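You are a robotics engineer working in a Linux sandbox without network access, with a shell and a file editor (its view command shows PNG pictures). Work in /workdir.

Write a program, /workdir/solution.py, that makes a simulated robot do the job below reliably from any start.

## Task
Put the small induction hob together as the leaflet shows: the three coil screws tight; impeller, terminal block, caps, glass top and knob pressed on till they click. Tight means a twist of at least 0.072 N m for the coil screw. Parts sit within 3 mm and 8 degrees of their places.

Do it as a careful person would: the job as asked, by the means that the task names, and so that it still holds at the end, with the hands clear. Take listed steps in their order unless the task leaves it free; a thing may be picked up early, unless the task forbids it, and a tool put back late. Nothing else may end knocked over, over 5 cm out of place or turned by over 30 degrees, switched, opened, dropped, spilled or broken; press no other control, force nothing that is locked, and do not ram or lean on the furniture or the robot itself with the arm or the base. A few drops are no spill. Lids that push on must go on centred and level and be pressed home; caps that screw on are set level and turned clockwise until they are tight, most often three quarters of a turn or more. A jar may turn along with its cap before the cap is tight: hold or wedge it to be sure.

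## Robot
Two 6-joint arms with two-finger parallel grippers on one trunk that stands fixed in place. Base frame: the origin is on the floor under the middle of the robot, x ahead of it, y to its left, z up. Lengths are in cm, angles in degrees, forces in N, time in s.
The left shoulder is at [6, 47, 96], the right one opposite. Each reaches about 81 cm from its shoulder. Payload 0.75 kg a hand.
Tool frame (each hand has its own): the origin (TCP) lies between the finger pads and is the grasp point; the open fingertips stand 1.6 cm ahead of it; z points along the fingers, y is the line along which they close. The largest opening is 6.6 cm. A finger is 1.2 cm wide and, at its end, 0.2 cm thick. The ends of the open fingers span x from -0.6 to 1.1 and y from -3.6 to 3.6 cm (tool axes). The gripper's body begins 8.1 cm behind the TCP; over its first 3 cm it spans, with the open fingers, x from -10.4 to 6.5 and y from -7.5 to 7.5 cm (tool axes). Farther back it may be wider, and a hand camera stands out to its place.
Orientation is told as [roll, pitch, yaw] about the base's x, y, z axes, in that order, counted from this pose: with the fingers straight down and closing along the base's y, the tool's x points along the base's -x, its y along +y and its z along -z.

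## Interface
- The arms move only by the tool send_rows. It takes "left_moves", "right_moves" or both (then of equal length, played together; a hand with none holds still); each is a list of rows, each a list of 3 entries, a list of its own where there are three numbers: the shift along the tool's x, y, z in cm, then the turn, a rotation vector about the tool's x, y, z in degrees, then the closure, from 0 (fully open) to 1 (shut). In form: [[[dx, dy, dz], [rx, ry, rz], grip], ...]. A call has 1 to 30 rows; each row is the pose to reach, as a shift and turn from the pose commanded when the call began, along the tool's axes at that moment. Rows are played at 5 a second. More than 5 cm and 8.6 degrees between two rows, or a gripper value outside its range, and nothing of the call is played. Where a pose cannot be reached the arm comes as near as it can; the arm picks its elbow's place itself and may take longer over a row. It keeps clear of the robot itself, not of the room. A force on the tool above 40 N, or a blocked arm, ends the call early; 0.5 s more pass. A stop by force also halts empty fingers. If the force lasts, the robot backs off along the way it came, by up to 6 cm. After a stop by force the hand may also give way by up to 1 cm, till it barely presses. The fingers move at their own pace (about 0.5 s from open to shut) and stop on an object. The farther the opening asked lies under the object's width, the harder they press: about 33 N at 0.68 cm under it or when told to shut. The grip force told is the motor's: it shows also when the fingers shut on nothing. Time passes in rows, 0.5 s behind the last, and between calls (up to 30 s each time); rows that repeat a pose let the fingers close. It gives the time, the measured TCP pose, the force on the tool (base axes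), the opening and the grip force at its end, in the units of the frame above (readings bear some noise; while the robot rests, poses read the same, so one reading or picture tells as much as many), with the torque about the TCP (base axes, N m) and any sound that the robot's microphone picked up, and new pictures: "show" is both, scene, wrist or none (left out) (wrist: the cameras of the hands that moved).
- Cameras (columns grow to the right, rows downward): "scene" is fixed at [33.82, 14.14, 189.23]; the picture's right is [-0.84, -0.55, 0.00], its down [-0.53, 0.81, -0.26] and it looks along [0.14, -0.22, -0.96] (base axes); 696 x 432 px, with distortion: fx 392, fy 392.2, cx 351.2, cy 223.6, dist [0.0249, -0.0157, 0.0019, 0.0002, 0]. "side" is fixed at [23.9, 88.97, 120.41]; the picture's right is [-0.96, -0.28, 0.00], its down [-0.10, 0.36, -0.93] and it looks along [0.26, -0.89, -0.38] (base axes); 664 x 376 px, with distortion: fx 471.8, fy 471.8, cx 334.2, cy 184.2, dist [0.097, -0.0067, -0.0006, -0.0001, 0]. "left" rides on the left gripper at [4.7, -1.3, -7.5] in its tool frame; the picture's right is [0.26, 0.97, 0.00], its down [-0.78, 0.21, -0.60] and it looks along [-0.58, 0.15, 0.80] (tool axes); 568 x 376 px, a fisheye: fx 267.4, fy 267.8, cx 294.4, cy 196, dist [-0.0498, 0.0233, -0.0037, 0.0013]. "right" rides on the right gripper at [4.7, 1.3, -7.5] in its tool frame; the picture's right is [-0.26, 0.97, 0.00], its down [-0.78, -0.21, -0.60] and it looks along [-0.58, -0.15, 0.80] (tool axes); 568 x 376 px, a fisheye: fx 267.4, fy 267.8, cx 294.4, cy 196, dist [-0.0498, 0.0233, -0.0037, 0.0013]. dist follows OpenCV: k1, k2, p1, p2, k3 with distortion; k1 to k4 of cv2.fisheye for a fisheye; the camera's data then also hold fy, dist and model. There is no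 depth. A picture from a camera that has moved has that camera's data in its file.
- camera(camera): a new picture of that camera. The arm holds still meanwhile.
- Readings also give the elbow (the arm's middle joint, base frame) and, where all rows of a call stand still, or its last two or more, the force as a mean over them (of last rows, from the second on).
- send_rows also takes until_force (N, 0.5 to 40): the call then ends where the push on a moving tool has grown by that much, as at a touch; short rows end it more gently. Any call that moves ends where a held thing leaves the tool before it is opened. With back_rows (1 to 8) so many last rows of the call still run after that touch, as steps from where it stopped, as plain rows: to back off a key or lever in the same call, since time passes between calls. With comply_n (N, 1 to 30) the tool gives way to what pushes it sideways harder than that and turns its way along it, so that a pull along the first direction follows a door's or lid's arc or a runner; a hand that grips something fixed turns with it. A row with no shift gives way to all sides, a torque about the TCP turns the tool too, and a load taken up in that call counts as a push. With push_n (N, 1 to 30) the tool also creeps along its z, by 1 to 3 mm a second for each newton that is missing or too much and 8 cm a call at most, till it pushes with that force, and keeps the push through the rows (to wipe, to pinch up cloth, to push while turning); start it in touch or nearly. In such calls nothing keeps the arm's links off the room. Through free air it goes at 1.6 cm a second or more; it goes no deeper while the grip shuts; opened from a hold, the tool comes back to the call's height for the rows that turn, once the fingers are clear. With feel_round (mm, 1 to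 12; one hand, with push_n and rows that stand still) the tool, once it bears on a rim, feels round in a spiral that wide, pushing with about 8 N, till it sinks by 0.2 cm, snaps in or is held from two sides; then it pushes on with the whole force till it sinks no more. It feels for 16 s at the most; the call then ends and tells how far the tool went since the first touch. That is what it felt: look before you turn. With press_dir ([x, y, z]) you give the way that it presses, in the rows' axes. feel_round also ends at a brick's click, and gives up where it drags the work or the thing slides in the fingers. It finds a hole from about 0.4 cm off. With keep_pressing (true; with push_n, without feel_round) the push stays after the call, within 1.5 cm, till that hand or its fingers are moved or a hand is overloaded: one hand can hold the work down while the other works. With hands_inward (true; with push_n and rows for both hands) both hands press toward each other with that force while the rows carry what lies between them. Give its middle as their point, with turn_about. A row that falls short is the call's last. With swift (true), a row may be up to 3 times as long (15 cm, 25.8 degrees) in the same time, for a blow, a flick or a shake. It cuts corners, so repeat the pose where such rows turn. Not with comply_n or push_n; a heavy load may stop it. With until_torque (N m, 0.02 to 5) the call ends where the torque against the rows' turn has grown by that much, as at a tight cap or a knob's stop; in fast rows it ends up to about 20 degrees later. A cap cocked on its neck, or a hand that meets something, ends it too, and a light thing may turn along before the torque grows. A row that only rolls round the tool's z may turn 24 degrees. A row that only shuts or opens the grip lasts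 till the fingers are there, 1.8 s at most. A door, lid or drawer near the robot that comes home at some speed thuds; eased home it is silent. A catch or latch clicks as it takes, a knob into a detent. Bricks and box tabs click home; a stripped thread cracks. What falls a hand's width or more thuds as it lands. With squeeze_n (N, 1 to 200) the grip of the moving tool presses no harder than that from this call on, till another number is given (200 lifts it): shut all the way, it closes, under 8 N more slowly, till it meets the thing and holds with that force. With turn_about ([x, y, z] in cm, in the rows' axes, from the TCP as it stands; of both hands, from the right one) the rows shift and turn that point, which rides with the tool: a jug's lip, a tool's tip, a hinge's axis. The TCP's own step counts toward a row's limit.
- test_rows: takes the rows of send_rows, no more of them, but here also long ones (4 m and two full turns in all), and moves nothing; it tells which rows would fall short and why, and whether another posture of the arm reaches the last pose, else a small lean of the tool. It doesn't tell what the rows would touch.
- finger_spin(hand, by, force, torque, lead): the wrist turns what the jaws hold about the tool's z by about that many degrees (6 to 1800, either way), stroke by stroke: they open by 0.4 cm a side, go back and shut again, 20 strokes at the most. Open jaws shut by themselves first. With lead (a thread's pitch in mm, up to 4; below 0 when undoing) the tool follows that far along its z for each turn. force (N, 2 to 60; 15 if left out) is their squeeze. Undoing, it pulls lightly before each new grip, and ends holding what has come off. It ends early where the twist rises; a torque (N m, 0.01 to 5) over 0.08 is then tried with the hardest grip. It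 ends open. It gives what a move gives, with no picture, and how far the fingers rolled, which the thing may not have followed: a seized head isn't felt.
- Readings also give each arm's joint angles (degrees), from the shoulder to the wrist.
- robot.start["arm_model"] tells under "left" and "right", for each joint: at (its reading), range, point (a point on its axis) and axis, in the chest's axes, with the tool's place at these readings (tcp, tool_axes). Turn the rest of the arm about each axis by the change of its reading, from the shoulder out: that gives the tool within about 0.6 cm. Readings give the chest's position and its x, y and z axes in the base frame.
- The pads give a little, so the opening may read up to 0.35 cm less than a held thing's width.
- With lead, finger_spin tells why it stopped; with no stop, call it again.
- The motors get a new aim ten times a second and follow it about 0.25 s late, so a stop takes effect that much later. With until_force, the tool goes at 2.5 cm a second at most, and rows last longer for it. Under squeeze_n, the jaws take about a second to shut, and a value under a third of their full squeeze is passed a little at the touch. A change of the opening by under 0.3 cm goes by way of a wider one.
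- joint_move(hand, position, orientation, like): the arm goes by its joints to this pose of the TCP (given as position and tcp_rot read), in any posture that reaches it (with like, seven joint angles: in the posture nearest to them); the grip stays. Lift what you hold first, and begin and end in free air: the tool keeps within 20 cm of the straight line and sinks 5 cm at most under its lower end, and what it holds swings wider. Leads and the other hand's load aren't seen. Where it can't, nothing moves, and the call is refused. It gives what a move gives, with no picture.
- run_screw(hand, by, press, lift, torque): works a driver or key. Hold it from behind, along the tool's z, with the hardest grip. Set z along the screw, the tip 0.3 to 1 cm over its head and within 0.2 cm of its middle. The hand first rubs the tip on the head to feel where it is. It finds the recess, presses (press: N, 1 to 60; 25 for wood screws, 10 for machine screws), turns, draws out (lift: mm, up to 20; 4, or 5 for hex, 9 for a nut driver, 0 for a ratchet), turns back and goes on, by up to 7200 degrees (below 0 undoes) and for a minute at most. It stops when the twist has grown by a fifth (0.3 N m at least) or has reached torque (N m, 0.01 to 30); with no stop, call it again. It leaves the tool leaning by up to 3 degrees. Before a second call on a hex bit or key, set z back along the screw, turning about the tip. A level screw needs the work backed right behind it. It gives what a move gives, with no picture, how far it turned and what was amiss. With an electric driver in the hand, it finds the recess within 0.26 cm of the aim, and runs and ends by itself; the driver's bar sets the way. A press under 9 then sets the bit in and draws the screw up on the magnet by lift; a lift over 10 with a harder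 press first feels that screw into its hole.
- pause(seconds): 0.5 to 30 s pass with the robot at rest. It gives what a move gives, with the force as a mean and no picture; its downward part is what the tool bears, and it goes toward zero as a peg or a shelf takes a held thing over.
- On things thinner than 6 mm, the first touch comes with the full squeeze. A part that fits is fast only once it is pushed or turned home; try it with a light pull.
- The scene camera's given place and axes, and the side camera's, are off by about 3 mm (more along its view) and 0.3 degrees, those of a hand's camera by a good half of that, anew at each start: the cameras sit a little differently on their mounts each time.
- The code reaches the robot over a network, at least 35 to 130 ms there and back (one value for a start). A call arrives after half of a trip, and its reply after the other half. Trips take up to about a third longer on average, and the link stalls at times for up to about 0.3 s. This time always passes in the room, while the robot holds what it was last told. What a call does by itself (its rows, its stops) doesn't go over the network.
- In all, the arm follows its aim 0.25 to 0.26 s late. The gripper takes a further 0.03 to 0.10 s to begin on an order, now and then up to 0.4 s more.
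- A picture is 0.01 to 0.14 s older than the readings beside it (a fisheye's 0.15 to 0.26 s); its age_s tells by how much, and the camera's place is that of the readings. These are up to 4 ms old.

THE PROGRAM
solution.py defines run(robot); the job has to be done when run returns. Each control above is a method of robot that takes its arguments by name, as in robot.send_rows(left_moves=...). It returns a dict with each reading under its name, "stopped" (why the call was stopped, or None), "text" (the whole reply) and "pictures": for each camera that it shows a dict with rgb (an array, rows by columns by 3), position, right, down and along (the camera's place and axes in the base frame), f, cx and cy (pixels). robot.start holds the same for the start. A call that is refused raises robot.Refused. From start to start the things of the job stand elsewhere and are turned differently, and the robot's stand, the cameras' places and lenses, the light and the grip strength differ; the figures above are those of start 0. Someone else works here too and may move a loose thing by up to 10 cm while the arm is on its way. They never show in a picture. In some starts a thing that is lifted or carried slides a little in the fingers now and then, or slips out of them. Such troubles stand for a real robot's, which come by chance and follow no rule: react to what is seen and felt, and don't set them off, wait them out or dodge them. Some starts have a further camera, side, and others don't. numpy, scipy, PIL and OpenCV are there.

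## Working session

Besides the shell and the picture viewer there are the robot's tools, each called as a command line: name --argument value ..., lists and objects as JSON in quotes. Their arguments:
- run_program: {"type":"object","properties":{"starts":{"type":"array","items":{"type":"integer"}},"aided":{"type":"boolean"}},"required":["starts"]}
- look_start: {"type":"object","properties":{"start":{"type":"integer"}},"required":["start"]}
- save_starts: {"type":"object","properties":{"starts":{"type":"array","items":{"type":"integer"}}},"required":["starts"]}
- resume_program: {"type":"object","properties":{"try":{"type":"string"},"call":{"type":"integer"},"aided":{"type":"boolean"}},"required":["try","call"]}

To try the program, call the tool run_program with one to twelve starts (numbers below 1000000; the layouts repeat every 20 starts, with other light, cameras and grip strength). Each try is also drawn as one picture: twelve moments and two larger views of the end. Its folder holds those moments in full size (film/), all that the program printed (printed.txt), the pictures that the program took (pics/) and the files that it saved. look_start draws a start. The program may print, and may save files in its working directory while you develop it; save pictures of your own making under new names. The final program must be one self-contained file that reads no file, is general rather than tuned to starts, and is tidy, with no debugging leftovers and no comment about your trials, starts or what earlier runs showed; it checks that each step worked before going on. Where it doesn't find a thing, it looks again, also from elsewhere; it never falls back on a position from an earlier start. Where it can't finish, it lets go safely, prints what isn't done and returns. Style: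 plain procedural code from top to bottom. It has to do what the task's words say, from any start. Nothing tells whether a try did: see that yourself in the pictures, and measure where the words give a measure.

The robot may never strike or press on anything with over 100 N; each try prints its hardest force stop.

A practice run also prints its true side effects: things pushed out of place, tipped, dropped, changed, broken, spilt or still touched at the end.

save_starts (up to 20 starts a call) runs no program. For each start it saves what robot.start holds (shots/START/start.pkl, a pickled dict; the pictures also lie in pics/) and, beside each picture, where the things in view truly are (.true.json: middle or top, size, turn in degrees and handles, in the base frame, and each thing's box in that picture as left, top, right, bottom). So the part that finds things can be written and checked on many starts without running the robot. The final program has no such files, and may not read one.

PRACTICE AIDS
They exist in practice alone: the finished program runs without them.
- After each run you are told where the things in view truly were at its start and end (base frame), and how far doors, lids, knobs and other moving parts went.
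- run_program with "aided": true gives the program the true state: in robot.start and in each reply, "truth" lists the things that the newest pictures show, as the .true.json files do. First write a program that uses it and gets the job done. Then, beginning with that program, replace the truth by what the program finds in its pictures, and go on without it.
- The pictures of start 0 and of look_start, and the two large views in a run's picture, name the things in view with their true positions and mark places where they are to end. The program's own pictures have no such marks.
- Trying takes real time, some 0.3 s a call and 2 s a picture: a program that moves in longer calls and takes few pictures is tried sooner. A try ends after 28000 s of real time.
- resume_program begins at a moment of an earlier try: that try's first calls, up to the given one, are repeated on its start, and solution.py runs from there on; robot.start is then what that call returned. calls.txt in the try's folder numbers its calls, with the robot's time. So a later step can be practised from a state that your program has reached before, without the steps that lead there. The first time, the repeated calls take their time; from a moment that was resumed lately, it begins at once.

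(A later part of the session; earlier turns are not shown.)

```bash
cd /workdir && cat src/e_survey.py src/f_plan.py
```

```text
# ----------------------------------------------------------------------------
# Finding things
# ----------------------------------------------------------------------------

bench = SimpleNamespace(board=None, base=None, glass=None, things=[], rests=[])


def thing_at(shape, pose, name=None):
    return SimpleNamespace(name=name, shape=shape, pose=pose)


def level():
    return bench.board.pose[2, 3]


def rest_pose(arm):
    return hand_at(arm.shoulder + (27, 0, 2), 0)


def find_board(view):
    """The board as the scene camera shows it; the size of the coil's disc tells its height."""
    middle = (arms["left"].shoulder + arms["right"].shoulder) / 2 + (48, 0, 0)
    discs = [best_match(COIL[:1], [view], middle - (0, 0, drop), (30, 60), [0], 0.4) for drop in np.arange(3, 40, 1.5)]
    middle[2] = max(discs, key=lambda disc: disc[0])[1][2, 3] - 1
    rough = best_match(BOARD, [view], middle, 25, np.arange(-90, 90), 0.7)[1]
    boards = [best_match(BOARD, [view], rough[:3, 3] + (0, 0, rise), 4, yaw_of(rough) + np.arange(-2, 2.2, 0.5), 0.35)
              for rise in np.arange(-4, 4.1, 0.5)]
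    return thing_at(BOARD, max(boards, key=lambda board: board[0])[1])


def viewpoints(arm):
    """Poses from which a hand's camera covers its half of the board, from the outer end inward."""
    side = np.sign(arm.shoulder[1])
    poses = []
    for number, (x, y) in enumerate(((-9, 38), (9, 36), (8, 21), (-9, 24), (-10, 8), (4, 4))):
        way = carry(bench.board.pose, (x, side * y, 0)) - arm.shoulder
        yaw = bearing(way) + side * (18, -18)[number % 2]
        tip = way[:2] - polar(6, yaw)
        lean = np.clip((norm(tip) - 48) * 1.5, -10, 14)
        tip = arm.shoulder[:2] + polar(min(norm(tip), 60), bearing(tip))
        poses.append(hand_at((*tip, level() + (17 if number == 0 else 11)), yaw, lean))
    return poses


def features_of(view):
    """Distinct spots in a picture laid flat on the board: their places there, rays and descriptions."""
    cell = 0.13
    corner = (*(view.pose[:2, 3] + 15 * view.pose[:2, 2] - 32), level())
    grid = grid_of(corner, (500, 500), cell)
    pixels = project(view, grid)
    usable = (sample(view.free, pixels) > 0.9) & (norm(grid - view.pose[:3, 3], axis=-1) < 42)
    grey = np.sqrt(sample(view.image, pixels, cv2.INTER_CUBIC).mean(-1).clip(0, 2)) * 180
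    spots, descriptions = cv2.SIFT_create(1500, contrastThreshold=0.006).detectAndCompute(
        grey.astype(np.uint8), cv2.erode(usable.astype(np.uint8), np.ones((9, 9))))
    places = np.array([(spot.pt[1], spot.pt[0], 0) for spot in spots]) * cell + corner
    return places, carry(inv(view.pose), places), descriptions


def align_arms(views):
    """Fit the arms' errors so that the rays to each spot that two pictures share meet; gives the spots."""
    features = [features_of(view) for view in views]
    numbers, rays = [], []
    for (i, first), (j, second) in itertools.combinations(enumerate(features), 2):
        near = (cdist(first[0], second[0]) < 8).astype(np.uint8)
        for best, *rest in filter(None, cv2.BFMatcher().knnMatch(first[2], second[2], 2, near)):
            if rest and best.distance < min(0.7 * rest[0].distance, 220):
                numbers.append((i, j))
                rays.append((first[1][best.queryIdx], second[1][best.trainIdx]))
    numbers, rays = np.transpose(numbers), np.swapaxes(rays, 0, 1)

    def crossings():
        poses = np.array([view.pose for view in views])[numbers]
        (a, b), (u, v) = poses[..., :3, 3], np.einsum("knij,knj->kni", poses[..., :3, :3], rays)
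        normal = np.cross(u, v)
        size = norm(normal, axis=1)
        return ((b - a) * normal).sum(1) / size, a + u * ((np.cross(b - a, v) * normal).sum(1) / size ** 2)[:, None]

    def misfit(errors, weights):
        set_errors(errors, views)
        return np.r_[crossings()[0] * weights, errors / np.tile(ERROR_SPREAD, 2)]

    errors = np.r_[arms["left"].errors, arms["right"].errors]
    for scale in (2, 1, 0.5, 0.3, 0.15, 0.1, 0.06, 0.06):
        weights = 1 / np.hypot(scale, crossings()[0])
        errors = least_squares(misfit, errors, args=(weights ** 2 * scale,), method="lm", ftol=1e-2).x
        set_errors(errors, views)
    gaps, spots = crossings()
    heights = spots[abs(gaps) < 0.08, 2]
    votes = (abs(heights - heights[:, None]) < 0.2).sum(1) * np.exp(-0.5 * (heights - level()) ** 2)
    bench.board.pose[2, 3] = heights[votes.argmax()]


def set_errors(numbers, views):
    for arm, errors in zip(arms.values(), numbers[:30].reshape(2, 15)):
        arm.errors = errors.copy()
    for view in views:
        place_view(view)


def calibrate(views, things, widths):
    """Fit both arms' errors, the board's height and the things' places to all the pictures at once."""
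    starts = [thing.pose for thing in things]

    def arrange(numbers):
        set_errors(numbers, views)
        for thing, start, (x, y, yaw) in zip(things, starts, numbers[31:].reshape(-1, 3)):
            thing.pose = start @ shift(x, y, numbers[30]) @ turn(z=yaw)

    numbers = np.r_[arms["left"].errors, arms["right"].errors, np.zeros(1 + 3 * len(things))]
    arrange(numbers)
    for view in views:
        mask_view(view)
    sightings = [sighting(view, thing, things) for view in views for thing in things] + [finger_sighting(view) for view in views]
    adjust(sightings, arrange, np.r_[ERROR_SPREAD, ERROR_SPREAD, np.ones(len(numbers) - 30)], widths, numbers)
    return support_of(sightings)


def blank_out(views, things):
    """Copies of the views in which these things are masked."""
    corners = np.array(list(itertools.product((1, -1), repeat=2)))[:, None]
    copies = []
    for view in views:
        free = view.free.copy()
        for thing in things:
            for solid in thing.shape:
                plan = corners * (solid.hx - solid.corner, solid.hy - solid.corner) + polar(solid.corner + 0.2, np.arange(0, 360, 20)).T
                plan = np.vstack([carry(turn(z=solid.yaw), np.insert(plan.reshape(-1, 2), 2, 0, axis=1))[:, :2] + solid[:2], outline(solid)[0]])
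                points = carry(thing.pose, np.vstack([np.insert(plan, 2, z, axis=1) for z in (solid.z0, solid.z1)]))
                points = points[(points - view.pose[:3, 3]) @ view.pose[:3, 2] > 0]
                if len(points):
                    cv2.fillConvexPoly(free, cv2.convexHull(project(view, points).round().astype(np.int32)), 0)
        copies.append(SimpleNamespace(**{**vars(view), "free": free}))
    return copies


def tint_map(tint, views, places, height):
    """How well the colour at a height above each place fits a tint, from 0 to 1."""
    board = plan_view(views, places[::4, ::4] * (1, 1, 0), level())[..., 2:]
    board = np.median(board[board.min(-1) >= min(0.1, board.min(-1).max())], axis=0)
    colour = cv2.blur(plan_view(views, places, height)[..., 2:], (3, 3))
    return np.clip(np.log((colour + 0.02) / (board + 0.02)) @ tint, 0, 1)


def find(name, views, middle, reach):
    """The likeliest thing of a kind that stands within reach of the middle, and how sure that is."""
    kind = KINDS[name]
    size = max(norm(solid[:2]) + max(solid.hx, solid.hy) for solid in kind.shape if "t" in solid.use)
    cell = min(0.08 + 0.03 * size, 0.4)
    yaws = np.linspace(0, kind.period, int(np.radians(kind.period) * size / cell / 1.5) + 1, endpoint=False)
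    guesses = []
    for foot in kind.feet:
        scores, places = match(kind.shape, views, np.r_[middle[:2], level() + foot], reach, yaws, cell)
        fit = np.ones(places.shape[:2])
        if kind.tint:
            fit = 0.4 + 0.6 * tint_map(kind.tint, views, places, kind.shape[0].z1)
        best = scores.max(0) * fit
        for _ in range(5):
            i, j = np.unravel_index(best.argmax(), best.shape)
            nearest = min(norm(view.pose[:3, 3] - places[i, j]) for view in views)
            near = [view for view in views if norm(view.pose[:3, 3] - places[i, j]) < nearest + 15]
            for flip in (0, kind.period / 2) if name in ("base", "fan frame") else (0,):
                thing = thing_at(kind.shape, shift(*places[i, j]) @ turn(z=yaws[scores[:, i, j].argmax()] + flip), name)
                support = refit(thing, near, FLAT * (1, 1, 1, 1, 1, bool(kind.period) + 1e-4))
                guesses.append((0.6 * support * fit[i, j] + 0.4 * best[i, j], thing))
            best[norm(places - places[i, j], axis=-1) < 1.5] = -1
    return max(guesses, key=lambda guess: guess[0])


def find_all(names, views):
    """Find these things on the board one after the other, each in what the earlier ones leave in view."""
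    things = []
    reach = abs(bench.board.pose[:2, :2]) @ BOARD[0][2:4] + 1
    for name in names:
        sureness, thing = find(name, views, bench.board.pose[:3, 3], reach)
        thing.sureness = sureness
        if sureness > 0.3:
            things.append(thing)
            views = blank_out(views, [thing])
    return things


def survey():
    """Look the board over with all cameras, learn the arms' errors, and find every thing."""
    for arm in arms.values():
        go_through({arm.name: [shift(z=4) @ aimed(arm), rest_pose(arm)]})
    bench.board = find_board(look())
    views = []
    for arm in arms.values():
        for pose in viewpoints(arm):
            go(arm, pose)
            views.append(look(arm))
        go(arm, rest_pose(arm))
    align_arms(views)
    yaws = yaw_of(bench.board.pose) + np.arange(-1.5, 1.6, 0.5)
    bench.board.pose = best_match(BOARD, views, bench.board.pose[:3, 3], 2.5, yaws, 0.3)[1]
    things = find_all(list(KINDS)[:3], views)
    for widths in (5, 5, 4, 4, 3, 3, 2, 2, 1.5, 1.5, 1), (2, 2, 1.5, 1.5, 1, 1, 1):
        calibrate(views, [bench.board, *things], widths)
    names = [name for name in KINDS for _ in range(max(1, sum(step[0] == name for step in STEPS)))]
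    bench.things = find_all(names, views)
    calibrate(views, [bench.board, *bench.things], (2, 1.5, 1, 1))
    bench.glass, bench.base = bench.things[:2]
    bench.home = bench.base.pose
    for thing in bench.things:
        kind = KINDS[thing.name]
        askew = yaw_of(inv(bench.base.pose) @ thing.pose)
        thing.pose = thing.pose @ turn(z=(wrap(askew, kind.period) if kind.period else 0) - askew)
        if kind.rest:
            bench.rests.append(thing_at(kind.rest, thing.pose))


# ----------------------------------------------------------------------------
# Planning: how to hold each part, and where the base has to stand for it
# ----------------------------------------------------------------------------

LEANS = (0, 8, 14, 20, 25, 30, 35)
BASE_PLAN = [block(0, 0, 14.4, 12, 0, WALL.top)]

# Gripper's body, hand camera and bracket: least and most x, half width, and nearest z in the tool's frame.
BODY = [(-3.5, 3.5, 7.5, -8.1), (2.5, 6.8, 3.5, -7.0), (-10.4, -3, 2.6, -8.5)]

# take: the tool in the part's frame as it is picked up; put: the same as it is set in.
Way = namedtuple("Way", "arm grip take put cost")


@functools.cache
def hand_cloud(gap):
    corners = finger_sections(gap, np.arange(FINGER[0, 0], FINGER[-1, 0], -0.35))
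    points = [corners.reshape(-1, 3), ((corners + corners[:, :, [1, 3, 0, 2]]) / 2).reshape(-1, 3)]
    for x0, x1, half, z in BODY:
        points.append(list(itertools.product(np.linspace(x0, x1, 6), np.arange(-half, half + 0.1, half / round(half)), (z, z - 2.5))))
    return np.vstack(points)


def clearance(poses, gap, things):
    """Room to spare round the hand at each pose; the farther from the fingertips, the more is asked for."""
    cloud = hand_cloud(gap)
    margins = np.minimum(0.12 * (FINGERTIP[2] - cloud[:, 2]), 0.6)
    points = cloud @ poses[:, :3, :3].swapaxes(1, 2) + poses[:, None, :3, 3]
    room = np.ones(points.shape[:2])
    for thing in things:
        local = carry(inv(thing.pose), points)
        near = (local[..., 2] < max(solid.z1 for solid in thing.shape) + 1.5) & (norm(local[..., :2], axis=-1) < radius_of(thing.shape) + 1.5)
        room[near] = np.minimum(room[near], distance_to(thing.shape, local[near]))
    return (room - margins).min(1)


def radius_of(shape):
    return max(norm(outline(solid)[0], axis=1).max() for solid in shape)


def strain(arm, poses):
    """How awkward it is for an arm to work at each pose: stretched out, or with the wrist rolled far."""
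    wrists = wrist_of(arm, poses)
    stretch = norm(wrists, axis=-1)
    roll = abs(wrap(bearing(poses[..., :2, 1].T) - 90 - bearing(wrists.T))).T
    cost = (np.maximum(stretch - 54, 0) / 3) ** 2 + (roll / 150) ** 2
    return np.where((stretch < REACH - 0.3) & (roll < 155), cost, np.inf)


def distance_in_plan(plan, poses, points):
    points = points[np.unique((points[:, :2] / 0.6).round(), axis=0, return_index=True)[1]]
    local = (points - poses[:, None, :3, 3]) @ poses[:, :3, :3]
    return distance_to([solid._replace(z0=-99, z1=99) for solid in plan], local).min(1)


def room_for(plan, poses, things):
    """How far a shape stays from the things, seen from above, at each of its poses."""
    room = np.full(len(poses), np.inf)
    for thing in things:
        points = np.vstack([outline(solid)[0] for solid in thing.shape if "o" in solid.use])
        points = carry(thing.pose, np.insert(points, 2, 0, axis=1))
        points = points[cdist(points[:, :2], poses[:, :2, 3]).min(1) < radius_of(plan) + 2]
        if len(points):
            room = np.minimum(room, distance_in_plan(plan, poses, points))
    return room


def inside_board(points):
    """How far points lie inside the board's rim."""
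    return (BOARD[0][2:4] - abs(carry(inv(bench.board.pose), points)[..., :2])).min(-1)


def stands_firm(poses):
    """Whether the base has all its feet on the board."""
    feet = np.array([(x, y, 0) for x in (12.7, -12.7) for y in (10.3, -10.3)])
    return (inside_board(feet @ poses[:, :3, :3].swapaxes(1, 2) + poses[:, None, :3, 3]) > -0.2).all(1)


def lying_about():
    """All that is on the board beside the hob."""
    return [thing for thing in bench.things if thing is not bench.base] + bench.rests


def turning_place():
    """Where the base can turn right round, hanging least over the board's rim, once the glass is aside."""
    places = np.array([bench.home @ shift(x, y) for x in np.arange(-8, 8, 0.25) for y in np.arange(-8, 8, 0.25)])
    others = [thing for thing in lying_about() if thing is not bench.glass]
    room = room_for([drum(0, 0, radius_of(BASE_PLAN), 0, 1)], places, others)
    merit = 10 * np.minimum(room, 0.8) + inside_board(places[:, :3, 3]) - 0.1 * norm((places - bench.home)[:, :2, 3], axis=1)
    return places[merit.argmax(), :3, 3]


def grasp(grip, yaw, lean):
    """The tool in a part's frame, with the lowest corner of the fingertips at the grip's height."""
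    sine = np.sin(np.radians(lean))
    return hand_at(np.add(grip.tip, (*polar(min(1.2 * sine, 0.3), yaw), 0.53 * sine)), yaw, lean)


def ways_to_fit(part, seat, how, hob, loose):
    """All the ways to hold a part that are clear both where it lies and at its seat among the hob's parts."""
    kind = KINDS[part.name]
    ways = []
    for grip in kind.grips:
        for lean in (0,) if how == "screw" else LEANS:
            grasps = np.array([grasp(grip, yaw, lean) for yaw in (grip.yaws if kind.period else ALL_ROUND)])
            room_here = clearance(part.pose @ grasps, grip.opening, loose)
            room_there = clearance(seat @ grasps, grip.opening, [thing_at(hob, np.eye(4))])
            for arm in arms.values():
                costs = np.where(room_here > 0, strain(arm, part.pose @ grasps), np.inf) + (lean / 18) ** 2
                for i in np.flatnonzero(room_there > 0):
                    k = i if kind.period else costs.argmin()
                    if costs[k] < np.inf:
                        ways.append(Way(arm, grip, grasps[k], grasps[i], costs[k]))
    return ways


def costs_of(ways, part, seat, stations, margin):
    """The cost of each way (rows) with the base at each station (columns), where its wall may bar the pick."""
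    costs = np.full((len(ways) + 1, len(stations)), np.inf)
    for row, way in zip(costs, ways):
        row[:] = way.cost + strain(way.arm, stations @ seat @ way.put)
        close = (row < np.inf) & (norm((stations - part.pose)[:, :2, 3], axis=1) < 35)
        points = carry(part.pose @ way.take, hand_cloud(way.grip.opening))
        points = points[points[:, 2] < level() + WALL.top + 0.6]
        row[close] += np.where(distance_in_plan(BASE_PLAN, stations[close], points) < margin, np.inf, 0)
    return costs


def plan_stations(steps):
    """The base's pose for each of the steps that makes the whole of them easiest, counting its moves."""
    middle = turning_place()
    offsets = np.array([shift(x, y) @ turn(z=yaw) for x in np.arange(-11, 3, 0.5) for y in np.arange(-12, 12, 0.5)
                        for yaw in range(0, 360, 30)])
    stations = shift(*middle) @ turn(z=yaw_of(bench.home)) @ offsets
    stations = np.vstack([[bench.base.pose], stations[stands_firm(stations)]])
    loose = lying_about()
    hob = bench.base.shape
    free = {id(thing): room_for(BASE_PLAN, stations, [thing]) > 0.45 for thing in loose}
    yaws = np.array([yaw_of(station) for station in stations]).round()
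    tables = []
    for name, place, how in steps:
        part = next(thing for thing in loose if thing.name == name and id(thing) in free)
        usable = np.all(list(free.values()), axis=0)
        usable[0] = True
        costs = np.full(len(stations), 1e3)
        ways = ways_to_fit(part, shift(*place), how, hob, [thing for thing in loose if id(thing) in free])
        costs[usable] = costs_of(ways, part, shift(*place), stations[usable], 1.2).min(0).clip(0, 100)
        tables.append(costs)
        hob = hob + moved(part.shape, *place)
        del free[id(part)]
    ahead, choices = np.zeros(len(stations)), []
    for costs in tables[::-1]:
        here = costs + ahead
        ahead, choice = here.copy(), np.arange(len(stations))
        for yaw in set(yaws):
            elsewhere = here + 1.5 + abs(wrap(yaws - yaw)) / 30
            better = (yaws == yaw) & (here > elsewhere.min())
            ahead[better], choice[better] = elsewhere.min(), elsewhere.argmin()
        choices.append(choice)
    return stations[list(itertools.accumulate(choices[::-1], lambda at, choice: choice[at], initial=0))[1:]]
```

```bash
cd /workdir && cat src/g_slide.py src/h_fit.py dev/spy.py dev/x5.py dev/x6.py dev/lib.py dev/show.py
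```

```text
# ----------------------------------------------------------------------------
# Getting about, and sliding the base and the glass over the board
# ----------------------------------------------------------------------------

def aloft(pose):
    """The pose, raised clear of everything on the board."""
    return shift(z=max(level() + 11.5 - tip_of(pose)[2], 0)) @ pose


def travel(goals):
    """Take one hand or both up, across and down to their goals; a hand without a goal first gets out of the way."""
    for hand, arm in arms.items():
        if hand not in goals and norm(miss(arm, rest_pose(arm))) > 3:
            go_through({hand: [aloft(aimed(arm)), rest_pose(arm)]}, 4)
    go_through({hand: [aloft(aimed(arms[hand])), aloft(goal), goal]
                for hand, goal in goals.items()})


def on_board(pose):
    return shift(*pose[:2, 3], level()) @ turn(z=yaw_of(pose))


def track(poses):
    """Closely spaced poses on the board that lead through the given ones."""
    path = [on_board(poses[0])]
    for start, goal in zip(poses, poses[1:]):
        way, angle = (goal - start)[:2, 3], wrap(yaw_of(goal) - yaw_of(start))
        count = int(round(max(norm(way) / 0.8, abs(angle) / 3)))
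        path += [on_board(shift(*way * i / count) @ start @ turn(z=angle * i / count)) for i in range(1, count + 1)]


def wall_holds():
    """Tool poses in the base's frame that pinch the top of its wall."""
    holds = []
    for side in range(4):
        depth, half = (WALL.y, WALL.x) if side % 2 else (WALL.x, WALL.y)
        for along, facing, lean, cant in itertools.product(np.linspace(2.1 - half, half - 2.1, 11), (90, -90), (0, 15, 30), (0, 12, -12)):
            holds.append(turn(z=90 * side) @ shift(depth, along, WALL.top - 0.9) @ turn(y=cant) @ hand_at((0, 0, 0), facing, lean))
    return np.array(holds)


def stroke_costs(arm, holds, path, gap):
    """For each hold (rows), the worst strain from the path's start up to each of its poses (columns)."""
    costs = strain(arm, path @ holds[:, None]) + (np.array([tilt_of(hold @ DOWN) for hold in holds])[:, None] / 25) ** 2
    usable = np.flatnonzero(costs[:, 0] < np.inf)
    costs[usable[clearance(path[0] @ holds[usable], gap, bench.things + bench.rests) < 0.1]] = np.inf
    return np.maximum.accumulate(costs, axis=1)


def plan_stroke(path):
    """Holds for both hands that take the base farthest along a path, and the number of poses that they cover."""
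    holds = wall_holds()
    left, right = (stroke_costs(arm, holds, path, 1.8) for arm in arms.values())
    bodies = (holds @ (-2, 0, -10, 1))[:, :3]
    apart = cdist(tip_of(holds), tip_of(holds))
    spans = np.where((cdist(bodies, bodies) > 22) & (apart > 15), 40 / (apart + 1), np.inf)
    for end in np.flatnonzero(stands_firm(path) | (np.arange(len(path)) == len(path) - 1))[::-1]:
        pairs = left[:, end, None] + right[:, end] + spans
        if end and pairs.min() < np.inf:
            return dict(zip(arms, holds[list(np.unravel_index(pairs.argmin(), pairs.shape))])), end + 1
    raise Setback("no hold on the base")


def sliding_loads(tips, start, goal, friction):
    """Forces at one or two fingertips that slide a thing on four feet from one pose toward another."""
    feet = polar(16, np.arange(45, 360, 90)).T @ np.eye(2, 3)
    pulls = carry(goal, feet) - carry(start, feet)
    pulls *= friction / 4 / (norm(pulls, axis=1, keepdims=True) + 1e-9)
    moment = np.cross(carry(start, feet) - tips.mean(0), pulls).sum(0) * (0, 0, 1)
    levers = tips - tips.mean(0)
    return pulls.sum(0) / len(tips) + np.cross(moment, levers) / ((levers ** 2).sum() + 1e-9)


def felt_pose(holds):
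    """Where the hands have the thing that they hold."""
    poses = [arms[hand].pose @ inv(hold) for hand, hold in holds.items()]
    tips, points = tip_of(np.array([arms[hand].pose for hand in holds])), tip_of(np.array(list(holds.values())))
    yaw = bearing(tips[1] - tips[0]) - bearing(points[1] - points[0]) if len(holds) > 1 else yaw_of(poses[0])
    return shift(*tips.mean(0)) @ turn(z=yaw) @ shift(*-points.mean(0))


def take_hold(thing, holds, opening, width):
    """Look where a large thing stands and grip it; gives the holds as they came out."""
    hands = [arms[hand] for hand in holds]
    for arm in hands:
        arm.grip = closure(opening)
    travel({hand: shift(z=4) @ thing.pose @ hold for hand, hold in holds.items()})
    confirm(thing, [look(arm) for arm in hands])
    go_through({hand: [shift(z=2.4) @ thing.pose @ hold] for hand, hold in holds.items()})
    for arm in hands:
        learn_lead(arm)
    go_through({hand: [shift(z=z) @ thing.pose @ hold for z in (2.2, 0)] for hand, hold in holds.items()}, 0.8)
    if max(miss(arm, aimed(arm))[2] for arm in hands) > 0.45:
        raise Setback(f"the fingers landed on the {thing.name}")
    set_gap(hands, 0)
    if max(abs(arm.gap - width) for arm in hands) > 0.3 + 0.03 * width:
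        raise Setback(f"the fingers missed the {thing.name}")
    return {arm.name: inv(on_board(thing.pose)) @ arm.pose for arm in hands}


def let_go(hands, opening):
    """Stop pushing, open the fingers where they are, and lift them clear."""
    for arm in hands:
        arm.load = np.zeros(3)
    follow({arm.name: [arm.pose] for arm in hands})
    set_gap(hands, opening)
    go_through({arm.name: [shift(z=3.5) @ aimed(arm)] for arm in hands}, 1.2)


def slide(thing, holds, path, friction):
    """Slide a held thing along a path, pulling the harder the more it trails."""
    hands = [arms[hand] for hand in holds]
    extra = np.zeros((len(hands), 3))
    for poses in np.array_split(path[1:], np.ceil((len(path) - 1) / 3)):
        loads = sliding_loads(tip_of(np.array([arm.pose for arm in hands])), thing.pose, poses[-1], friction) + extra
        for arm, load in zip(hands, loads):
            arm.load = np.r_[load[:2], -2.5 * (thing is bench.base)]
        follow({hand: poses @ hold for hand, hold in holds.items()})
        thing.pose = on_board(felt_pose(holds))
        lags = -np.array([miss(arm, aimed(arm)) for arm in hands])
        note("slide", six_of(thing.pose)[[0, 1, 5]], six_of(poses[-1])[[0, 1, 5]], lags.ravel(), loads[:, :2].ravel())
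        if norm(lags, axis=1).max() > 3.5:
            raise Setback(f"the {thing.name} does not slide")
        extra = np.clip(extra + 0.5 * lags, -5, 5)


def base_path(start, goal):
    """Straight to the goal or, to turn, by way of the turning place, with the feet kept on the board where there is room."""
    if abs(wrap(yaw_of(goal) - yaw_of(start))) < 8:
        return track([start, goal])
    middle = turning_place()
    path = track([start, *[shift(*middle) @ turn(z=yaw_of(pose)) for pose in (start, goal)], goal])
    inward = max((polar(0.25, angle) for angle in range(0, 360, 10)), key=lambda way: inside_board(middle + (*way, 0)))
    room = np.cumprod([room_for(BASE_PLAN, shift(*inward * i) @ path, lying_about()) > 1 for i in range(1, 10)], axis=0).sum(0)
    room[[0, -1]] = 0
    numbers = np.arange(len(path))
    return np.array([shift(*inward * (room + abs(numbers - i)).min()) @ path[i] for i in numbers])


def move_base(station):
    """Bring the base to a station, stroke by stroke."""
    base = bench.base
    for _ in range(12):
        if abs(wrap(yaw_of(station) - yaw_of(base.pose))) < 3 and norm((station - base.pose)[:2, 3]) < 0.7:
            return
        path = base_path(base.pose, station)
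        holds, count = plan_stroke(path)
        slide(base, take_hold(base, holds, 1.8, 0.4), path[:count], 8.5)
        let_go(arms.values(), 1.8)
    raise Setback("the base does not get to its station")


def handle_holds(sides=(1, -1)):
    """Tool poses in the glass's frame that span a handle."""
    return np.array([hand_at((0.75, side * 13.3 + np.sign(facing) * 0.9 * np.tan(np.radians(lean)), 0.85), facing, lean)
                     for side in sides for facing in (90, -90) for lean in range(0, 40, 5)])


def move_glass(goal):
    """Slide the glass to a place on the board by one of its handles."""
    glass, holds = bench.glass, handle_holds()
    for _ in range(5):
        path = track([glass.pose, goal])
        if len(path) < 2:
            return
        costs = np.array([stroke_costs(arm, holds, path, 6.3) for arm in arms.values()])
        count = (costs < np.inf).any((0, 1)).sum()
        if count < 2:
            break
        hand, i = np.unravel_index(costs[..., count - 1].argmin(), costs.shape[:2])
        arm = list(arms.values())[hand]
        slide(glass, take_hold(glass, {arm.name: holds[i]}, 6.3, 4.95), path[:count], 3)
        let_go([arm], 6.3)
    raise Setback("the glass does not get to its place")


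def put_glass_aside():
    """Slide the glass away from the base, as far as the board bears it well."""
    away = polar(1, bearing((bench.glass.pose - bench.base.pose)[:2, 3]))
    goals = np.array([shift(*away * distance) @ on_board(bench.glass.pose) for distance in np.arange(0, 12, 0.5)])
    others = [thing for thing in lying_about() if thing is not bench.glass]
    fine = (inside_board(goals[:, :3, 3]) > 7) & (room_for(GLASS[:3], goals, others) > 1)
    move_glass(goals[np.cumprod(fine[1:]).sum()])


def confirm(thing, views, doubt=0.3):
    """Correct a thing's pose by close pictures."""
    before = thing.pose
    thing.pose = on_board(thing.pose)
    support = refit(thing, views, (doubt, doubt, 0.06, 0.12, 0.12, 4 * doubt), bench.things)
    note("confirm", thing.name, round(support, 2), six_of(inv(on_board(before)) @ thing.pose))
    if support < 0.35:
        raise Setback(f"the {thing.name} is not where it was")


def note(*words):
    print(round(link.time), f"v{len(VIEWS) - 1}", *words, file=open("notes.txt", "a"))


# ----------------------------------------------------------------------------
# Picking parts up and setting them in
# ----------------------------------------------------------------------------

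def top_of(shape):
    return max(solid.z1 for solid in shape)


def refit_part(part, views, spread):
    before = part.pose
    support = refit(part, views, np.multiply(spread, (1, 1, 1, 1, 1, bool(KINDS[part.name].period) + 1e-4)), bench.things)
    note("refit", part.name, round(support, 2), six_of(inv(before) @ part.pose))
    return support


def pick_up(part, way):
    """Take a part up; gives its pose in the tool's frame."""
    arm, grip = way.arm, way.grip
    arm.grip = closure(grip.opening)
    travel({arm.name: shift(z=3.5) @ part.pose @ way.take})
    if refit_part(part, [look(arm)], FLAT) < 0.4:
        raise Setback(f"the {part.name} is not where it was")
    goal = part.pose @ way.take
    settle(arm, shift(z=1.4) @ goal, 0.1)
    go(arm, shift(z=0.3) @ goal, 0.5)
    learn_lead(arm)
    go(arm, goal, 0.3)
    note("at grasp", miss(arm, goal), arm.force)
    if miss(arm, goal)[2] > 0.25:
        raise Setback(f"the fingers landed on the {part.name}")
    set_gap([arm], 0)
    note("closed", miss(arm, goal), arm.gap)
    if abs(arm.gap - grip.width) > 0.25:
        raise Setback(f"the fingers missed the {part.name}")
    held = shift(*-(miss(arm, goal) @ goal[:3, :3]) * (1, 0, 1)) @ inv(way.take)
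    go(arm, shift(z=3) @ goal, 0.7)
    return held


def see_in_hand(part, held, view):
    """Correct a held part's pose in the tool's frame; it can shift and swing between the pads."""
    pivot = shift(*FINGERTIP - (0, 0, 0.4))

    def arrange(numbers):
        part.pose = view.tool.pose @ pivot @ nudge(numbers) @ inv(pivot) @ held

    arrange(np.zeros(6))
    sightings = [sighting(view, part, bench.things)]
    loose = KINDS[part.name].period > 0
    numbers = adjust(sightings, arrange, (0.15, 0.03, 0.08, 0.3 + loose, 1 + 3 * loose, 0.01 + 2 * loose))
    note("in hand", round(support_of(sightings), 2), numbers)
    return inv(view.tool.pose) @ part.pose


def set_in(part, way, held, seat):
    """Bring a held part over its seat and lower it; gives how far it stays above."""
    arm, base = way.arm, bench.base
    held = held @ way.take @ inv(way.put)
    travel({arm.name: shift(z=4) @ base.pose @ seat @ inv(held)})
    views = []
    for height in (1.7, 1.4):
        view = look(arm)
        held = see_in_hand(part, held, view)
        views += blank_out([view], [part])
        confirm(base, views, 0.15)
        mark()
        goal = base.pose @ seat @ inv(held)
        settle(arm, shift(z=height) @ goal, 0.06 if height < 1.5 else 0.3)
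    for height in (1.0, 0.7, 0.4, 0.15, -0.1):
        go(arm, shift(z=height) @ goal, 0.3)
        note("down", height, miss(arm, goal), arm.force)
        if miss(arm, goal)[2] > height + 0.22:
            break
    part.pose = arm.pose @ held
    look(arm)
    return goal


def press(arm, forces):
    """Press down harder and harder till there is a click; gives whether there was."""
    clicks = link.clicks
    for force in forces:
        if link.clicks == clicks:
            arm.load = np.array([0, 0, -force])
            aim = aimed(arm)
            follow({arm.name: [shift(z=min(miss(arm, aim)[2], 0) - 0.04) @ aim] * 2})
            note("press", force, tip_of(arm.pose), arm.force, link.clicks - clicks)
    arm.load = np.zeros(3)
    return link.clicks > clicks


def fit_part(name, place, how):
    part, seat = next(thing for thing in lying_about() if thing.name == name), shift(*place)
    ways = ways_to_fit(part, seat, how, bench.base.shape, lying_about())
    costs = costs_of(ways, part, seat, bench.base.pose[None], 0.3)
    if costs.min() == np.inf:
        raise Setback(f"no way to get the {name} to its seat")
    way = ways[costs.argmin()]
    note("----", name, way.arm.name, round(tilt_of(way.take @ DOWN)))
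    goal = set_in(part, way, pick_up(part, way), seat)
    press(way.arm, (5, 10, 14, 18) if how == "click" else (3,))
    note("seated", miss(way.arm, goal))
    let_go([way.arm], way.grip.opening)
    part.pose = bench.base.pose @ seat
    view = look(way.arm)
    confirm(bench.base, [view], 0.15)
    part.pose = bench.base.pose @ seat
    refit_part(part, [view], (0.05, 0.05, 0.3, 2, 2, 2))
    mark()
    bench.things = [thing for thing in bench.things if thing is not part]
    bench.base.shape = bench.base.shape + moved(part.shape, *place)


import pickle,time
np.set_printoptions(suppress=True,linewidth=200,precision=2)
LOG=[];TAG=['']
class Spy:
    def __init__(s,r): s.r=r;s.start=r.start;s.Refused=r.Refused;s.last=r.start;s.note('start',{},r.start)
    def note(s,n,kw,r):
        if 'time' in r: s.last=r
        d={k:v for k,v in {**s.last,**r}.items() if k!='pictures'};d['pictures']={c:dict(p) for c,p in (r.get('pictures') or {}).items()};d['tag']=TAG[0];d['call']=n;d['kw']={k:v for k,v in kw.items() if 'moves' not in k}
        d['aim']={h:a.aim.copy() for h,a in arms.items() if hasattr(a,'aim')};d['cmd']={h:a.command for h,a in arms.items()};LOG.append(d)
        x=' | '.join(l for l in r['text'].split('\n') if not any(l.startswith(k) for k in ('time','left_','right_','chest','left joints allow','right joints allow')))
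        if x and n not in('camera','start'): print('  [%d] %s'%(len(LOG)-1,x[:300]))
        return r
    def __getattr__(s,n): return lambda **kw:s.note(n,kw,getattr(s.r,n)(**kw))
def say(a,t=''): print(len(LOG)-1,t,'t',link.time,'tip',carry(a.pose,FINGERTIP),'miss',miss(a,aimed(a)),'F',a.force,'gap',a.gap,a.grip_force)
import os,traceback,sys,types
_m=sys.modules['kit']=types.ModuleType('kit');_m.Solid=Solid;Solid.__module__='kit'
def keep(name):
    n=len(LOG)-1+BASECALL[0];pickle.dump((n,arms,vars(bench)),open(f'state_{name}.pkl','wb'));print('state',name,'call',n,'t',link.time)
BASECALL=[0]
def recall(path):
    n,a,b=pickle.load(open(path,'rb'));arms.update(a);vars(bench).update(b);BASECALL[0]=n
_look=look;VIEWS=[]
def look(arm=None):
    v=_look(arm);VIEWS.append(dict(i=len(LOG)-1,t=link.time,hand=arm and arm.name,errors={h:a.errors for h,a in arms.items()},mounts={h:a.mount for h,a in arms.items()},board=bench.board and bench.board.pose,things=[(t.name,t.pose) for t in bench.things],solids=bench.base and len(bench.base.shape)));return v
def mark(): VIEWS[-1]['after']=[(t.name,t.pose) for t in bench.things]
def run(robot):
    spy=Spy(robot);link.robot=spy
    try:
        if RESUME: recall(RESUME);take_readings(robot.start)
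        else: connect(spy)
        main()
    except Setback as e: print('SETBACK',e,traceback.format_exc()[-400:])
    finally: pickle.dump(LOG,open('log.pkl','wb'));pickle.dump(VIEWS,open('views.pkl','wb'))
RESUME='/workdir/runs/029_start18/state_tight.pkl'
def main():
    a=arms['right'];b=bench.base;post=COIL_POSTS[1];R=link.robot
    head=bearing(carry(b.pose,(*post,0))-a.shoulder)
    P=lambda z,r: hand_at(carry(b.pose,(*post,4+z)),head+r)@shift(FINGERTIP[0])
    def down(r):
        go(a,P(1.5,r));v=look(a);confirm(b,[v],.1)
        settle(a,P(.8,r),.07)
        for z in (.4,.2,.05,-.1,-.2):
            go(a,P(z,r),.3);note('down',z,miss(a,P(0,r)),a.force)
            if miss(a,P(0,r))[2]<.06: break
    down(100);set_gap([a],0)
    for th in (.05,.07,.09,.11,.14,.18,.24):
        r=R.send_rows(right_moves=[[[0,0,0],[0,0,3*(i+1)],1] for i in range(12)],until_torque=th,show='wrist');take_readings(r)
        note(th,r['stopped'] and r['stopped'][:80],round(a.q[5],1),(a.pose-P(0,0))[:3,3],a.force,r['right_wrist_torque'][2],a.gap,[t['yaw'] for t in r['truth'] if t['name']=='coil screw' and t['centre'][2]>77])
    a.command=None;regain(a);set_gap([a],1.4);go(a,shift(z=1.5)@aimed(a),1)
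    down(90);r=R.finger_spin(hand='right',by=180,force=40,torque=.12,lead=.7);take_readings(r);note((a.pose-P(0,0))[:3,3],a.force,a.q)
    a.command=None;go(a,shift(z=1.5)@aimed(a),1);look(a)
RESUME='/workdir/runs/023_start18/state_at9.pkl'
def main():
    for h,c in (('left',(48,11)),('right',(48,-8))):
        a=arms[h];a.grip=0.0;head=bearing(np.array(c)-a.shoulder[:2])
        travel({h:hand_at((*c,level()+10),head)})
        for r,lean,z in [(r,0,10) for r in (-150,-100,-50,0,50,100,150)]+[(120,20,12),(60,25,11),(0,30,9),(-60,25,11),(-120,20,12),(0,-20,14)]:
            tip=np.array(c)+polar(lean*.2,head+r)
            go(a,within_reach(a,hand_at((*tip,level()+z),head+r,lean)));look(a)
# loads the program's sources for offline work
import sys,glob,pickle,time
sys.path.insert(0,'/workdir/dev')
from plot import save,plot
for _f in sorted(glob.glob('/workdir/src/*.py'),key=lambda f:f.replace('b_','b1')): exec(compile(open(_f).read(),_f,'exec'))
np.set_printoptions(suppress=True,linewidth=200,precision=2)
def bgr(v,gain=1.4): return (255*(np.asarray(v.lens['rgb'])[...,::-1]/255)**(1/gain)).astype(np.uint8)
def overlay(v,ss,scale=2,mask=True):
    im=cv2.resize(bgr(v),None,fx=scale,fy=scale,interpolation=cv2.INTER_CUBIC)
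    if mask: cv2.drawContours(im,[c*scale for c in cv2.findContours(v.free.astype(np.uint8),cv2.RETR_LIST,1)[0]],-1,(255,255,0),1)
    for s in ss:
        if len(s[2]):
            sup=edge_offsets(*s,1.2)[2]
            for u,k in zip(project(v,carry(s[1].pose,s[2][:,:3])),sup): cv2.circle(im,tuple(((u+.5)*scale-.5).round().astype(int)),1,(0,255,0) if k>.4 else (255,0,255),-1)
    return im[::-1,::-1].copy() if v.arm else im
def load(run):
    L=pickle.load(open(glob.glob(f'/workdir/runs/{run}')[0]+'/log.pkl','rb'))
    connect(SimpleNamespace(start=L[0]));return L
def view_at(L,i):
    d=L[i];take_readings(d);c=list(d['pictures'])[0];return view_of(d['pictures'][c],arms.get(c))
TRUE=[('board',BOARD,55.77,-1.5,0),('base',BASE,59,-1.5,0),('glass',GLASS,59.2,27.5,0),('coil',COIL,64.3,-25.5,1),('module',MODULE,49.8,-23.5,1),('strip',STRIP,39.8,-1.5,1),('fan',FAN_FRAME,69.8,-41.5,0),('impeller',IMPELLER,60.3,-41.5,0),('terminal',TERMINAL,46.8,-34,0),('baffle',BAFFLE,46.8,-41.5,0),('holder',HOLDER,52.8,-43.5,0),('sensor',SENSOR,40.8,-32.5,.1),('knob',KNOB,40.8,-39,0)]+[('spring',SPRING,52.8,y,0) for y in(-34.5,-39)]+[('screw',SCREW,40.8,y,0) for y in(-17.5,-21.5,-25.5)]+[('cap',CAP,39.8,y,0) for y in(15,19.4,23.8,28.2)]
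def true_things(): return [SimpleNamespace(name=n,shape=s,pose=shift(x,y,75.2+z)) for n,s,x,y,z in TRUE]
def sub(f,a,b):
    f='/workdir/src/'+f if '/' not in f else f
    s=open(f).read();assert a in s,(f,a);open(f,'w').write(s.replace(a,b))
def found(st='18'):
    L=load('016_start'+st);E,T=pickle.load(open(f'/workdir/dev/data/found{st}.pkl','rb'))
    D=shift(59,-1.5,75.2)@inv(T[1][1])
    bench.things=[thing_at(KINDS[n].shape,shift(*(D@p)[:3,3]),n) for n,p in T];bench.glass,bench.base=bench.things[:2];bench.home=bench.base.pose
    bench.board=thing_at(BOARD,shift(55.77,-1.5,75.2));bench.rests=[thing_at(KINDS[t.name].rest,t.pose) for t in bench.things if KINDS[t.name].rest]
import types
_m=sys.modules['kit']=types.ModuleType('kit');_m.Solid=Solid;Solid.__module__='kit'
def state(run,name):
    load('016_start1');n,a,b=pickle.load(open(glob.glob(f'/workdir/runs/{run}*')[0]+f'/state_{name}.pkl','rb'));arms.update(a);vars(bench).update(b);return n
# show.py RUN cols size zoom idx... : crops round the fingertips with the model's edges; size 0 = whole
exec(open('/workdir/dev/lib.py').read())
def recorded(run):
    global L,VW
    L=pickle.load(open(glob.glob(f'/workdir/runs/{run}*')[0]+'/log.pkl','rb'));VW=pickle.load(open(glob.glob(f'/workdir/runs/{run}*')[0]+'/views.pkl','rb'));load('016_start1')
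def get(k,after=True):
    d=VW[k]
    for h,a in arms.items(): a.errors=d['errors'][h];a.mount=d['mounts'][h]
    v=view_at(L,d['i']);bench.board=thing_at(BOARD,d['board'])
    bench.things=[thing_at(KINDS[t[0]].shape,t[1],t[0]) for t in (d.get('after',d['things']) if after else d['things'])]
    if bench.things: bench.glass,bench.base=bench.things[:2]
    global DONE;DONE=min(22-len(bench.things),len(STEPS)) if bench.things else 0
    if DONE: bench.base=next(t for t in bench.things if t.name=='base');bench.base.shape=BASE+sum([moved(KINDS[s[0]].shape,*s[1]) for s in STEPS[:DONE]],[])
    return v
def crop(v,k,size,zoom,marks=True,at=None):
    im=overlay(v,[sighting(v,t,bench.things) for t in bench.things] if marks else [],zoom,False)
    if size:
        u=project(v,carry(v.tool.pose,(.8,0,3)) if at is None else at);u=(np.array(v.image.shape[1::-1])-1-u)*zoom
        im=cv2.getRectSubPix(im,(int(size*zoom),int(size*zoom*.8)),tuple(u))
    cv2.putText(im,str(k),(5,22),0,.7,(0,255,255),2);return im
if __name__=='__main__' and len(sys.argv)>4 and 'show' in sys.argv[0]:
    recorded(sys.argv[1]);ims=[]
    for a in sys.argv[5:]:
        k=int(a.strip('n'));ims.append(crop(get(k),k,int(sys.argv[3]),int(sys.argv[4]),'n' not in a))
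    save(ims,int(sys.argv[2]))
def cal026():
    recorded('026');V=[get(k) for k in range(len(VW))];E,B,P=pickle.load(open('/workdir/dev/data/cal026.pkl','rb'))
    set_errors(np.r_[E['left'],E['right']],V);bench.board.pose=B
    for t,p in zip(bench.things,P): t.pose=p
    for v in V: mask_view(v)
    return V
```

```bash
cd /workdir; ls runs; cat dev/calls.py dev/screws.py dev/t_plan3.py dev/x3.py dev/x4.py dev/x2.py
```

```text
screw: M4 pitch .07, 5.6-5.7 turns from first contact (tip z 3.5) to seat (3.1); head d.8 h.35. Fingers turn it down OK (own 300deg strokes); slip torque ~0.1?? caps pop ("heard: pop") when shaft is knocked. base collision: square corners 14.5x12, top 5.0.
002_start5
003_start17
004_start17
005_start17
005_start3
006_start17
007_start17
008_start17
009_start17
010_start17
011_start17
012_start17
013_start17
014_start17
016_start0
016_start1
016_start10
016_start18
016_start2
016_start33
017_start17
018_start18
019_start18
020_start18
021_start18
022_start18
023_start18
024_start18
025_start18
026_start18
027_start18
028_start18
029_start18
030_start18
# calls.py RUN hand from to
exec(open('/workdir/dev/show.py').read())
recorded(sys.argv[1]);h=sys.argv[2];get(len(VW)-1)
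for i in range(int(sys.argv[3]),min(int(sys.argv[4])+1,len(L))):
    take_readings(L[i]);a=arms[h];print(i,L[i]['time'],L[i]['call'][:5],tip_of(a.pose),round(yaw_of(a.pose@DOWN)),round(tilt_of(a.pose@DOWN)),'F',a.force,'T',L[i][h+'_wrist_torque'][2],a.gap,'miss',h in L[i]['aim'] and tip_of(a.pose)-tip_of(true_pose(a,L[i]['aim'][h])),*[l for l in L[i]['text'].split('\n') if 'heard' in l])
exec(open('/workdir/dev/show.py').read())
for r in sys.argv[1:]:
  recorded(r)
  for d in VW:
    T=L[d['i']].get('truth') or []
    s=[(t['yaw'],t['foot_top_z'],t['tilt']) for t in T if t['name']=='coil screw' and t['centre'][2]>77]
    if s: print(d['t'],*s)
exec(open('/workdir/dev/lib.py').read())
def report(steps):
    t0=time.time();S=plan_stations(steps);print(time.time()-t0)
    hob=bench.base.shape;loose=lying_about()
    for st,(name,place,how) in zip(S,steps):
        part=next(t for t in loose if t.name==name);W=ways_to_fit(part,shift(*place),how,hob,loose);c=costs_of(W,part,shift(*place),st[None],.3)
        w=W[c.argmin()] if c.min()<np.inf else None
        print(name,st[:2,3],round(yaw_of(st)),len(W),c.min().round(1),w and (w.arm.name,round(tilt_of(w.put@DOWN)),norm(wrist_of(w.arm,st@shift(*place)@w.put)).round(1)))
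        hob=hob+moved(part.shape,*place);loose=[t for t in loose if t is not part]
if 't_plan3' in sys.argv[0]:
    state(sys.argv[1],sys.argv[2]);report(STEPS[int(sys.argv[3]):])
import pickle,time
np.set_printoptions(suppress=True,linewidth=200,precision=2)
LOG=[];TAG=['']
class Spy:
    def __init__(s,r): s.r=r;s.start=r.start;s.Refused=r.Refused;s.last=r.start;s.note('start',{},r.start)
    def note(s,n,kw,r):
        if 'time' in r: s.last=r
        d={k:v for k,v in {**s.last,**r}.items() if k!='pictures'};d['pictures']={c:dict(p) for c,p in (r.get('pictures') or {}).items()};d['tag']=TAG[0];d['call']=n;d['kw']={k:v for k,v in kw.items() if 'moves' not in k}
        d['aim']={h:a.aim.copy() for h,a in arms.items() if hasattr(a,'aim')};LOG.append(d)
        x=' | '.join(l for l in r['text'].split('\n') if not any(l.startswith(k) for k in ('time','left_','right_','chest','left joints allow','right joints allow')))
        if x and n not in('camera','start'): print('  [%d] %s'%(len(LOG)-1,x[:300]))
        return r
    def __getattr__(s,n): return lambda **kw:s.note(n,kw,getattr(s.r,n)(**kw))
def say(a,t=''): print(len(LOG)-1,t,'t',link.time,'tip',carry(a.pose,FINGERTIP),'miss',miss(a,aimed(a)),'F',a.force,'gap',a.gap,a.grip_force)
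def run(robot):
    connect(Spy(robot))
    try:
        for a in arms.values(): go(a,rest_pose(a))
        bench.board=find_board(look())
        for a in arms.values():
            for p in viewpoints(a): go(a,p);look(a)
            go(a,rest_pose(a))
        print(six_of(bench.board.pose),link.time)
    finally: pickle.dump(LOG,open('log.pkl','wb'))
def raw(a,q,n=3):
    C=forward(a,q);s=six_of(inv(a.command)@C).round(2)
    r=link.robot.send_rows(**{a.name+'_moves':[[(s[:3]*k).tolist(),(s[3:]*k).tolist(),a.grip] for k in [.5]+[1]*n]});a.command=a.command@nudge(s);take_readings(r)
    if r['stopped']: raise Setback(r['stopped'])
def run(robot):
    connect(Spy(robot));a=arms['right']
    try:
        a.grip=1.
        for x in (60,44):
            go(a,hand_at((x,-51,79),0));go(a,hand_at((x,-51,75),0))
            for z in np.arange(74.7,72,-.3):
                go(a,hand_at((x,-51,z),0))
                if miss(a,aimed(a))[2]>.45: break
            say(a);q=a.q.copy();TAG[0]='k'
            for d in [(0,.5,.5,0,0),(0,1.2,1,0,0),(0,2,1.5,0,0),(0,2,2.3,0,0),(0,2,1.5,0,0),(0,2,.7,0,0),(0,2,1.5,0,0),(0,2,1.5,0,1.5),(0,2,1.5,0,-1.5),(0,2,1.5,0,0),(1,2,1.5,0,0),(1,2,1.5,2,0),(0,2,1.5,0,0),(-1,2,1.5,0,0),(-1,2,1.5,-2,0),(0,2,1.5,0,0),(0,1,1,0,0),(0,0,0,0,0),(0,-1,-.5,0,0)]:
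                raw(a,q+(*d,0))
            TAG[0]='';go(a,hand_at((x,-51,79),0))
    finally: pickle.dump(LOG,open('log.pkl','wb'))
import pickle,time
np.set_printoptions(suppress=True,linewidth=200,precision=2)
LOG=[];TAG=['']
class Spy:
    def __init__(s,r): s.r=r;s.start=r.start;s.Refused=r.Refused;s.last=r.start;s.note('start',{},r.start)
    def note(s,n,kw,r):
        if 'time' in r: s.last=r
        d={k:v for k,v in {**s.last,**r}.items() if k!='pictures'};d['pictures']={c:dict(p) for c,p in (r.get('pictures') or {}).items()};d['tag']=TAG[0];d['call']=n;d['kw']={k:v for k,v in kw.items() if 'moves' not in k}
        d['aim']={h:a.aim.copy() for h,a in arms.items() if hasattr(a,'aim')};LOG.append(d)
        x=' | '.join(l for l in r['text'].split('\n') if not any(l.startswith(k) for k in ('time','left_','right_','chest','left joints allow','right joints allow')))
        if x and n not in('camera','start'): print('  [%d] %s'%(len(LOG)-1,x[:300]))
        return r
    def __getattr__(s,n): return lambda **kw:s.note(n,kw,getattr(s.r,n)(**kw))
def snap(c,tag='x'): TAG[0]=tag;link.robot.camera(camera=c);print('pic',len(LOG)-1,c,tag)
def say(a,t=''): print(len(LOG)-1,t,'t',link.time,'tip',carry(a.pose,FINGERTIP),'miss',miss(a,aimed(a)),'F',a.force,'gap',a.gap,a.grip_force)
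def lean_for(a,tip,yaw=None):
    yaw=bearing(np.array(tip)-a.shoulder) if yaw is None else yaw
    for l in range(0,70):
        if can_reach(a,hand_at(tip,yaw,l)): return hand_at(tip,yaw,l)
def run(robot):
    connect(Spy(robot))
    arms['left'].errors=np.array([-0.32,0.14,0.1,2.34,0.83,-5.21,0.13,-0.04,-0.03,0.02,0.04,-0.05,0.19,-0.35,-0.18,0.07,-0.02]);arms['right'].errors=np.array([-0.33,0.09,-0.02,1.6,-0.06,1.49,0.,-0.03,0.03,-0.02,0.01,0.2,0.04,0.13,-0.07,-0.14,-0.03])
    for a in arms.values(): a.errors[8:10]+=(.1,-.23)
    try: explore(arms['left'],arms['right'])
    finally: pickle.dump(LOG,open('log.pkl','wb'))
```

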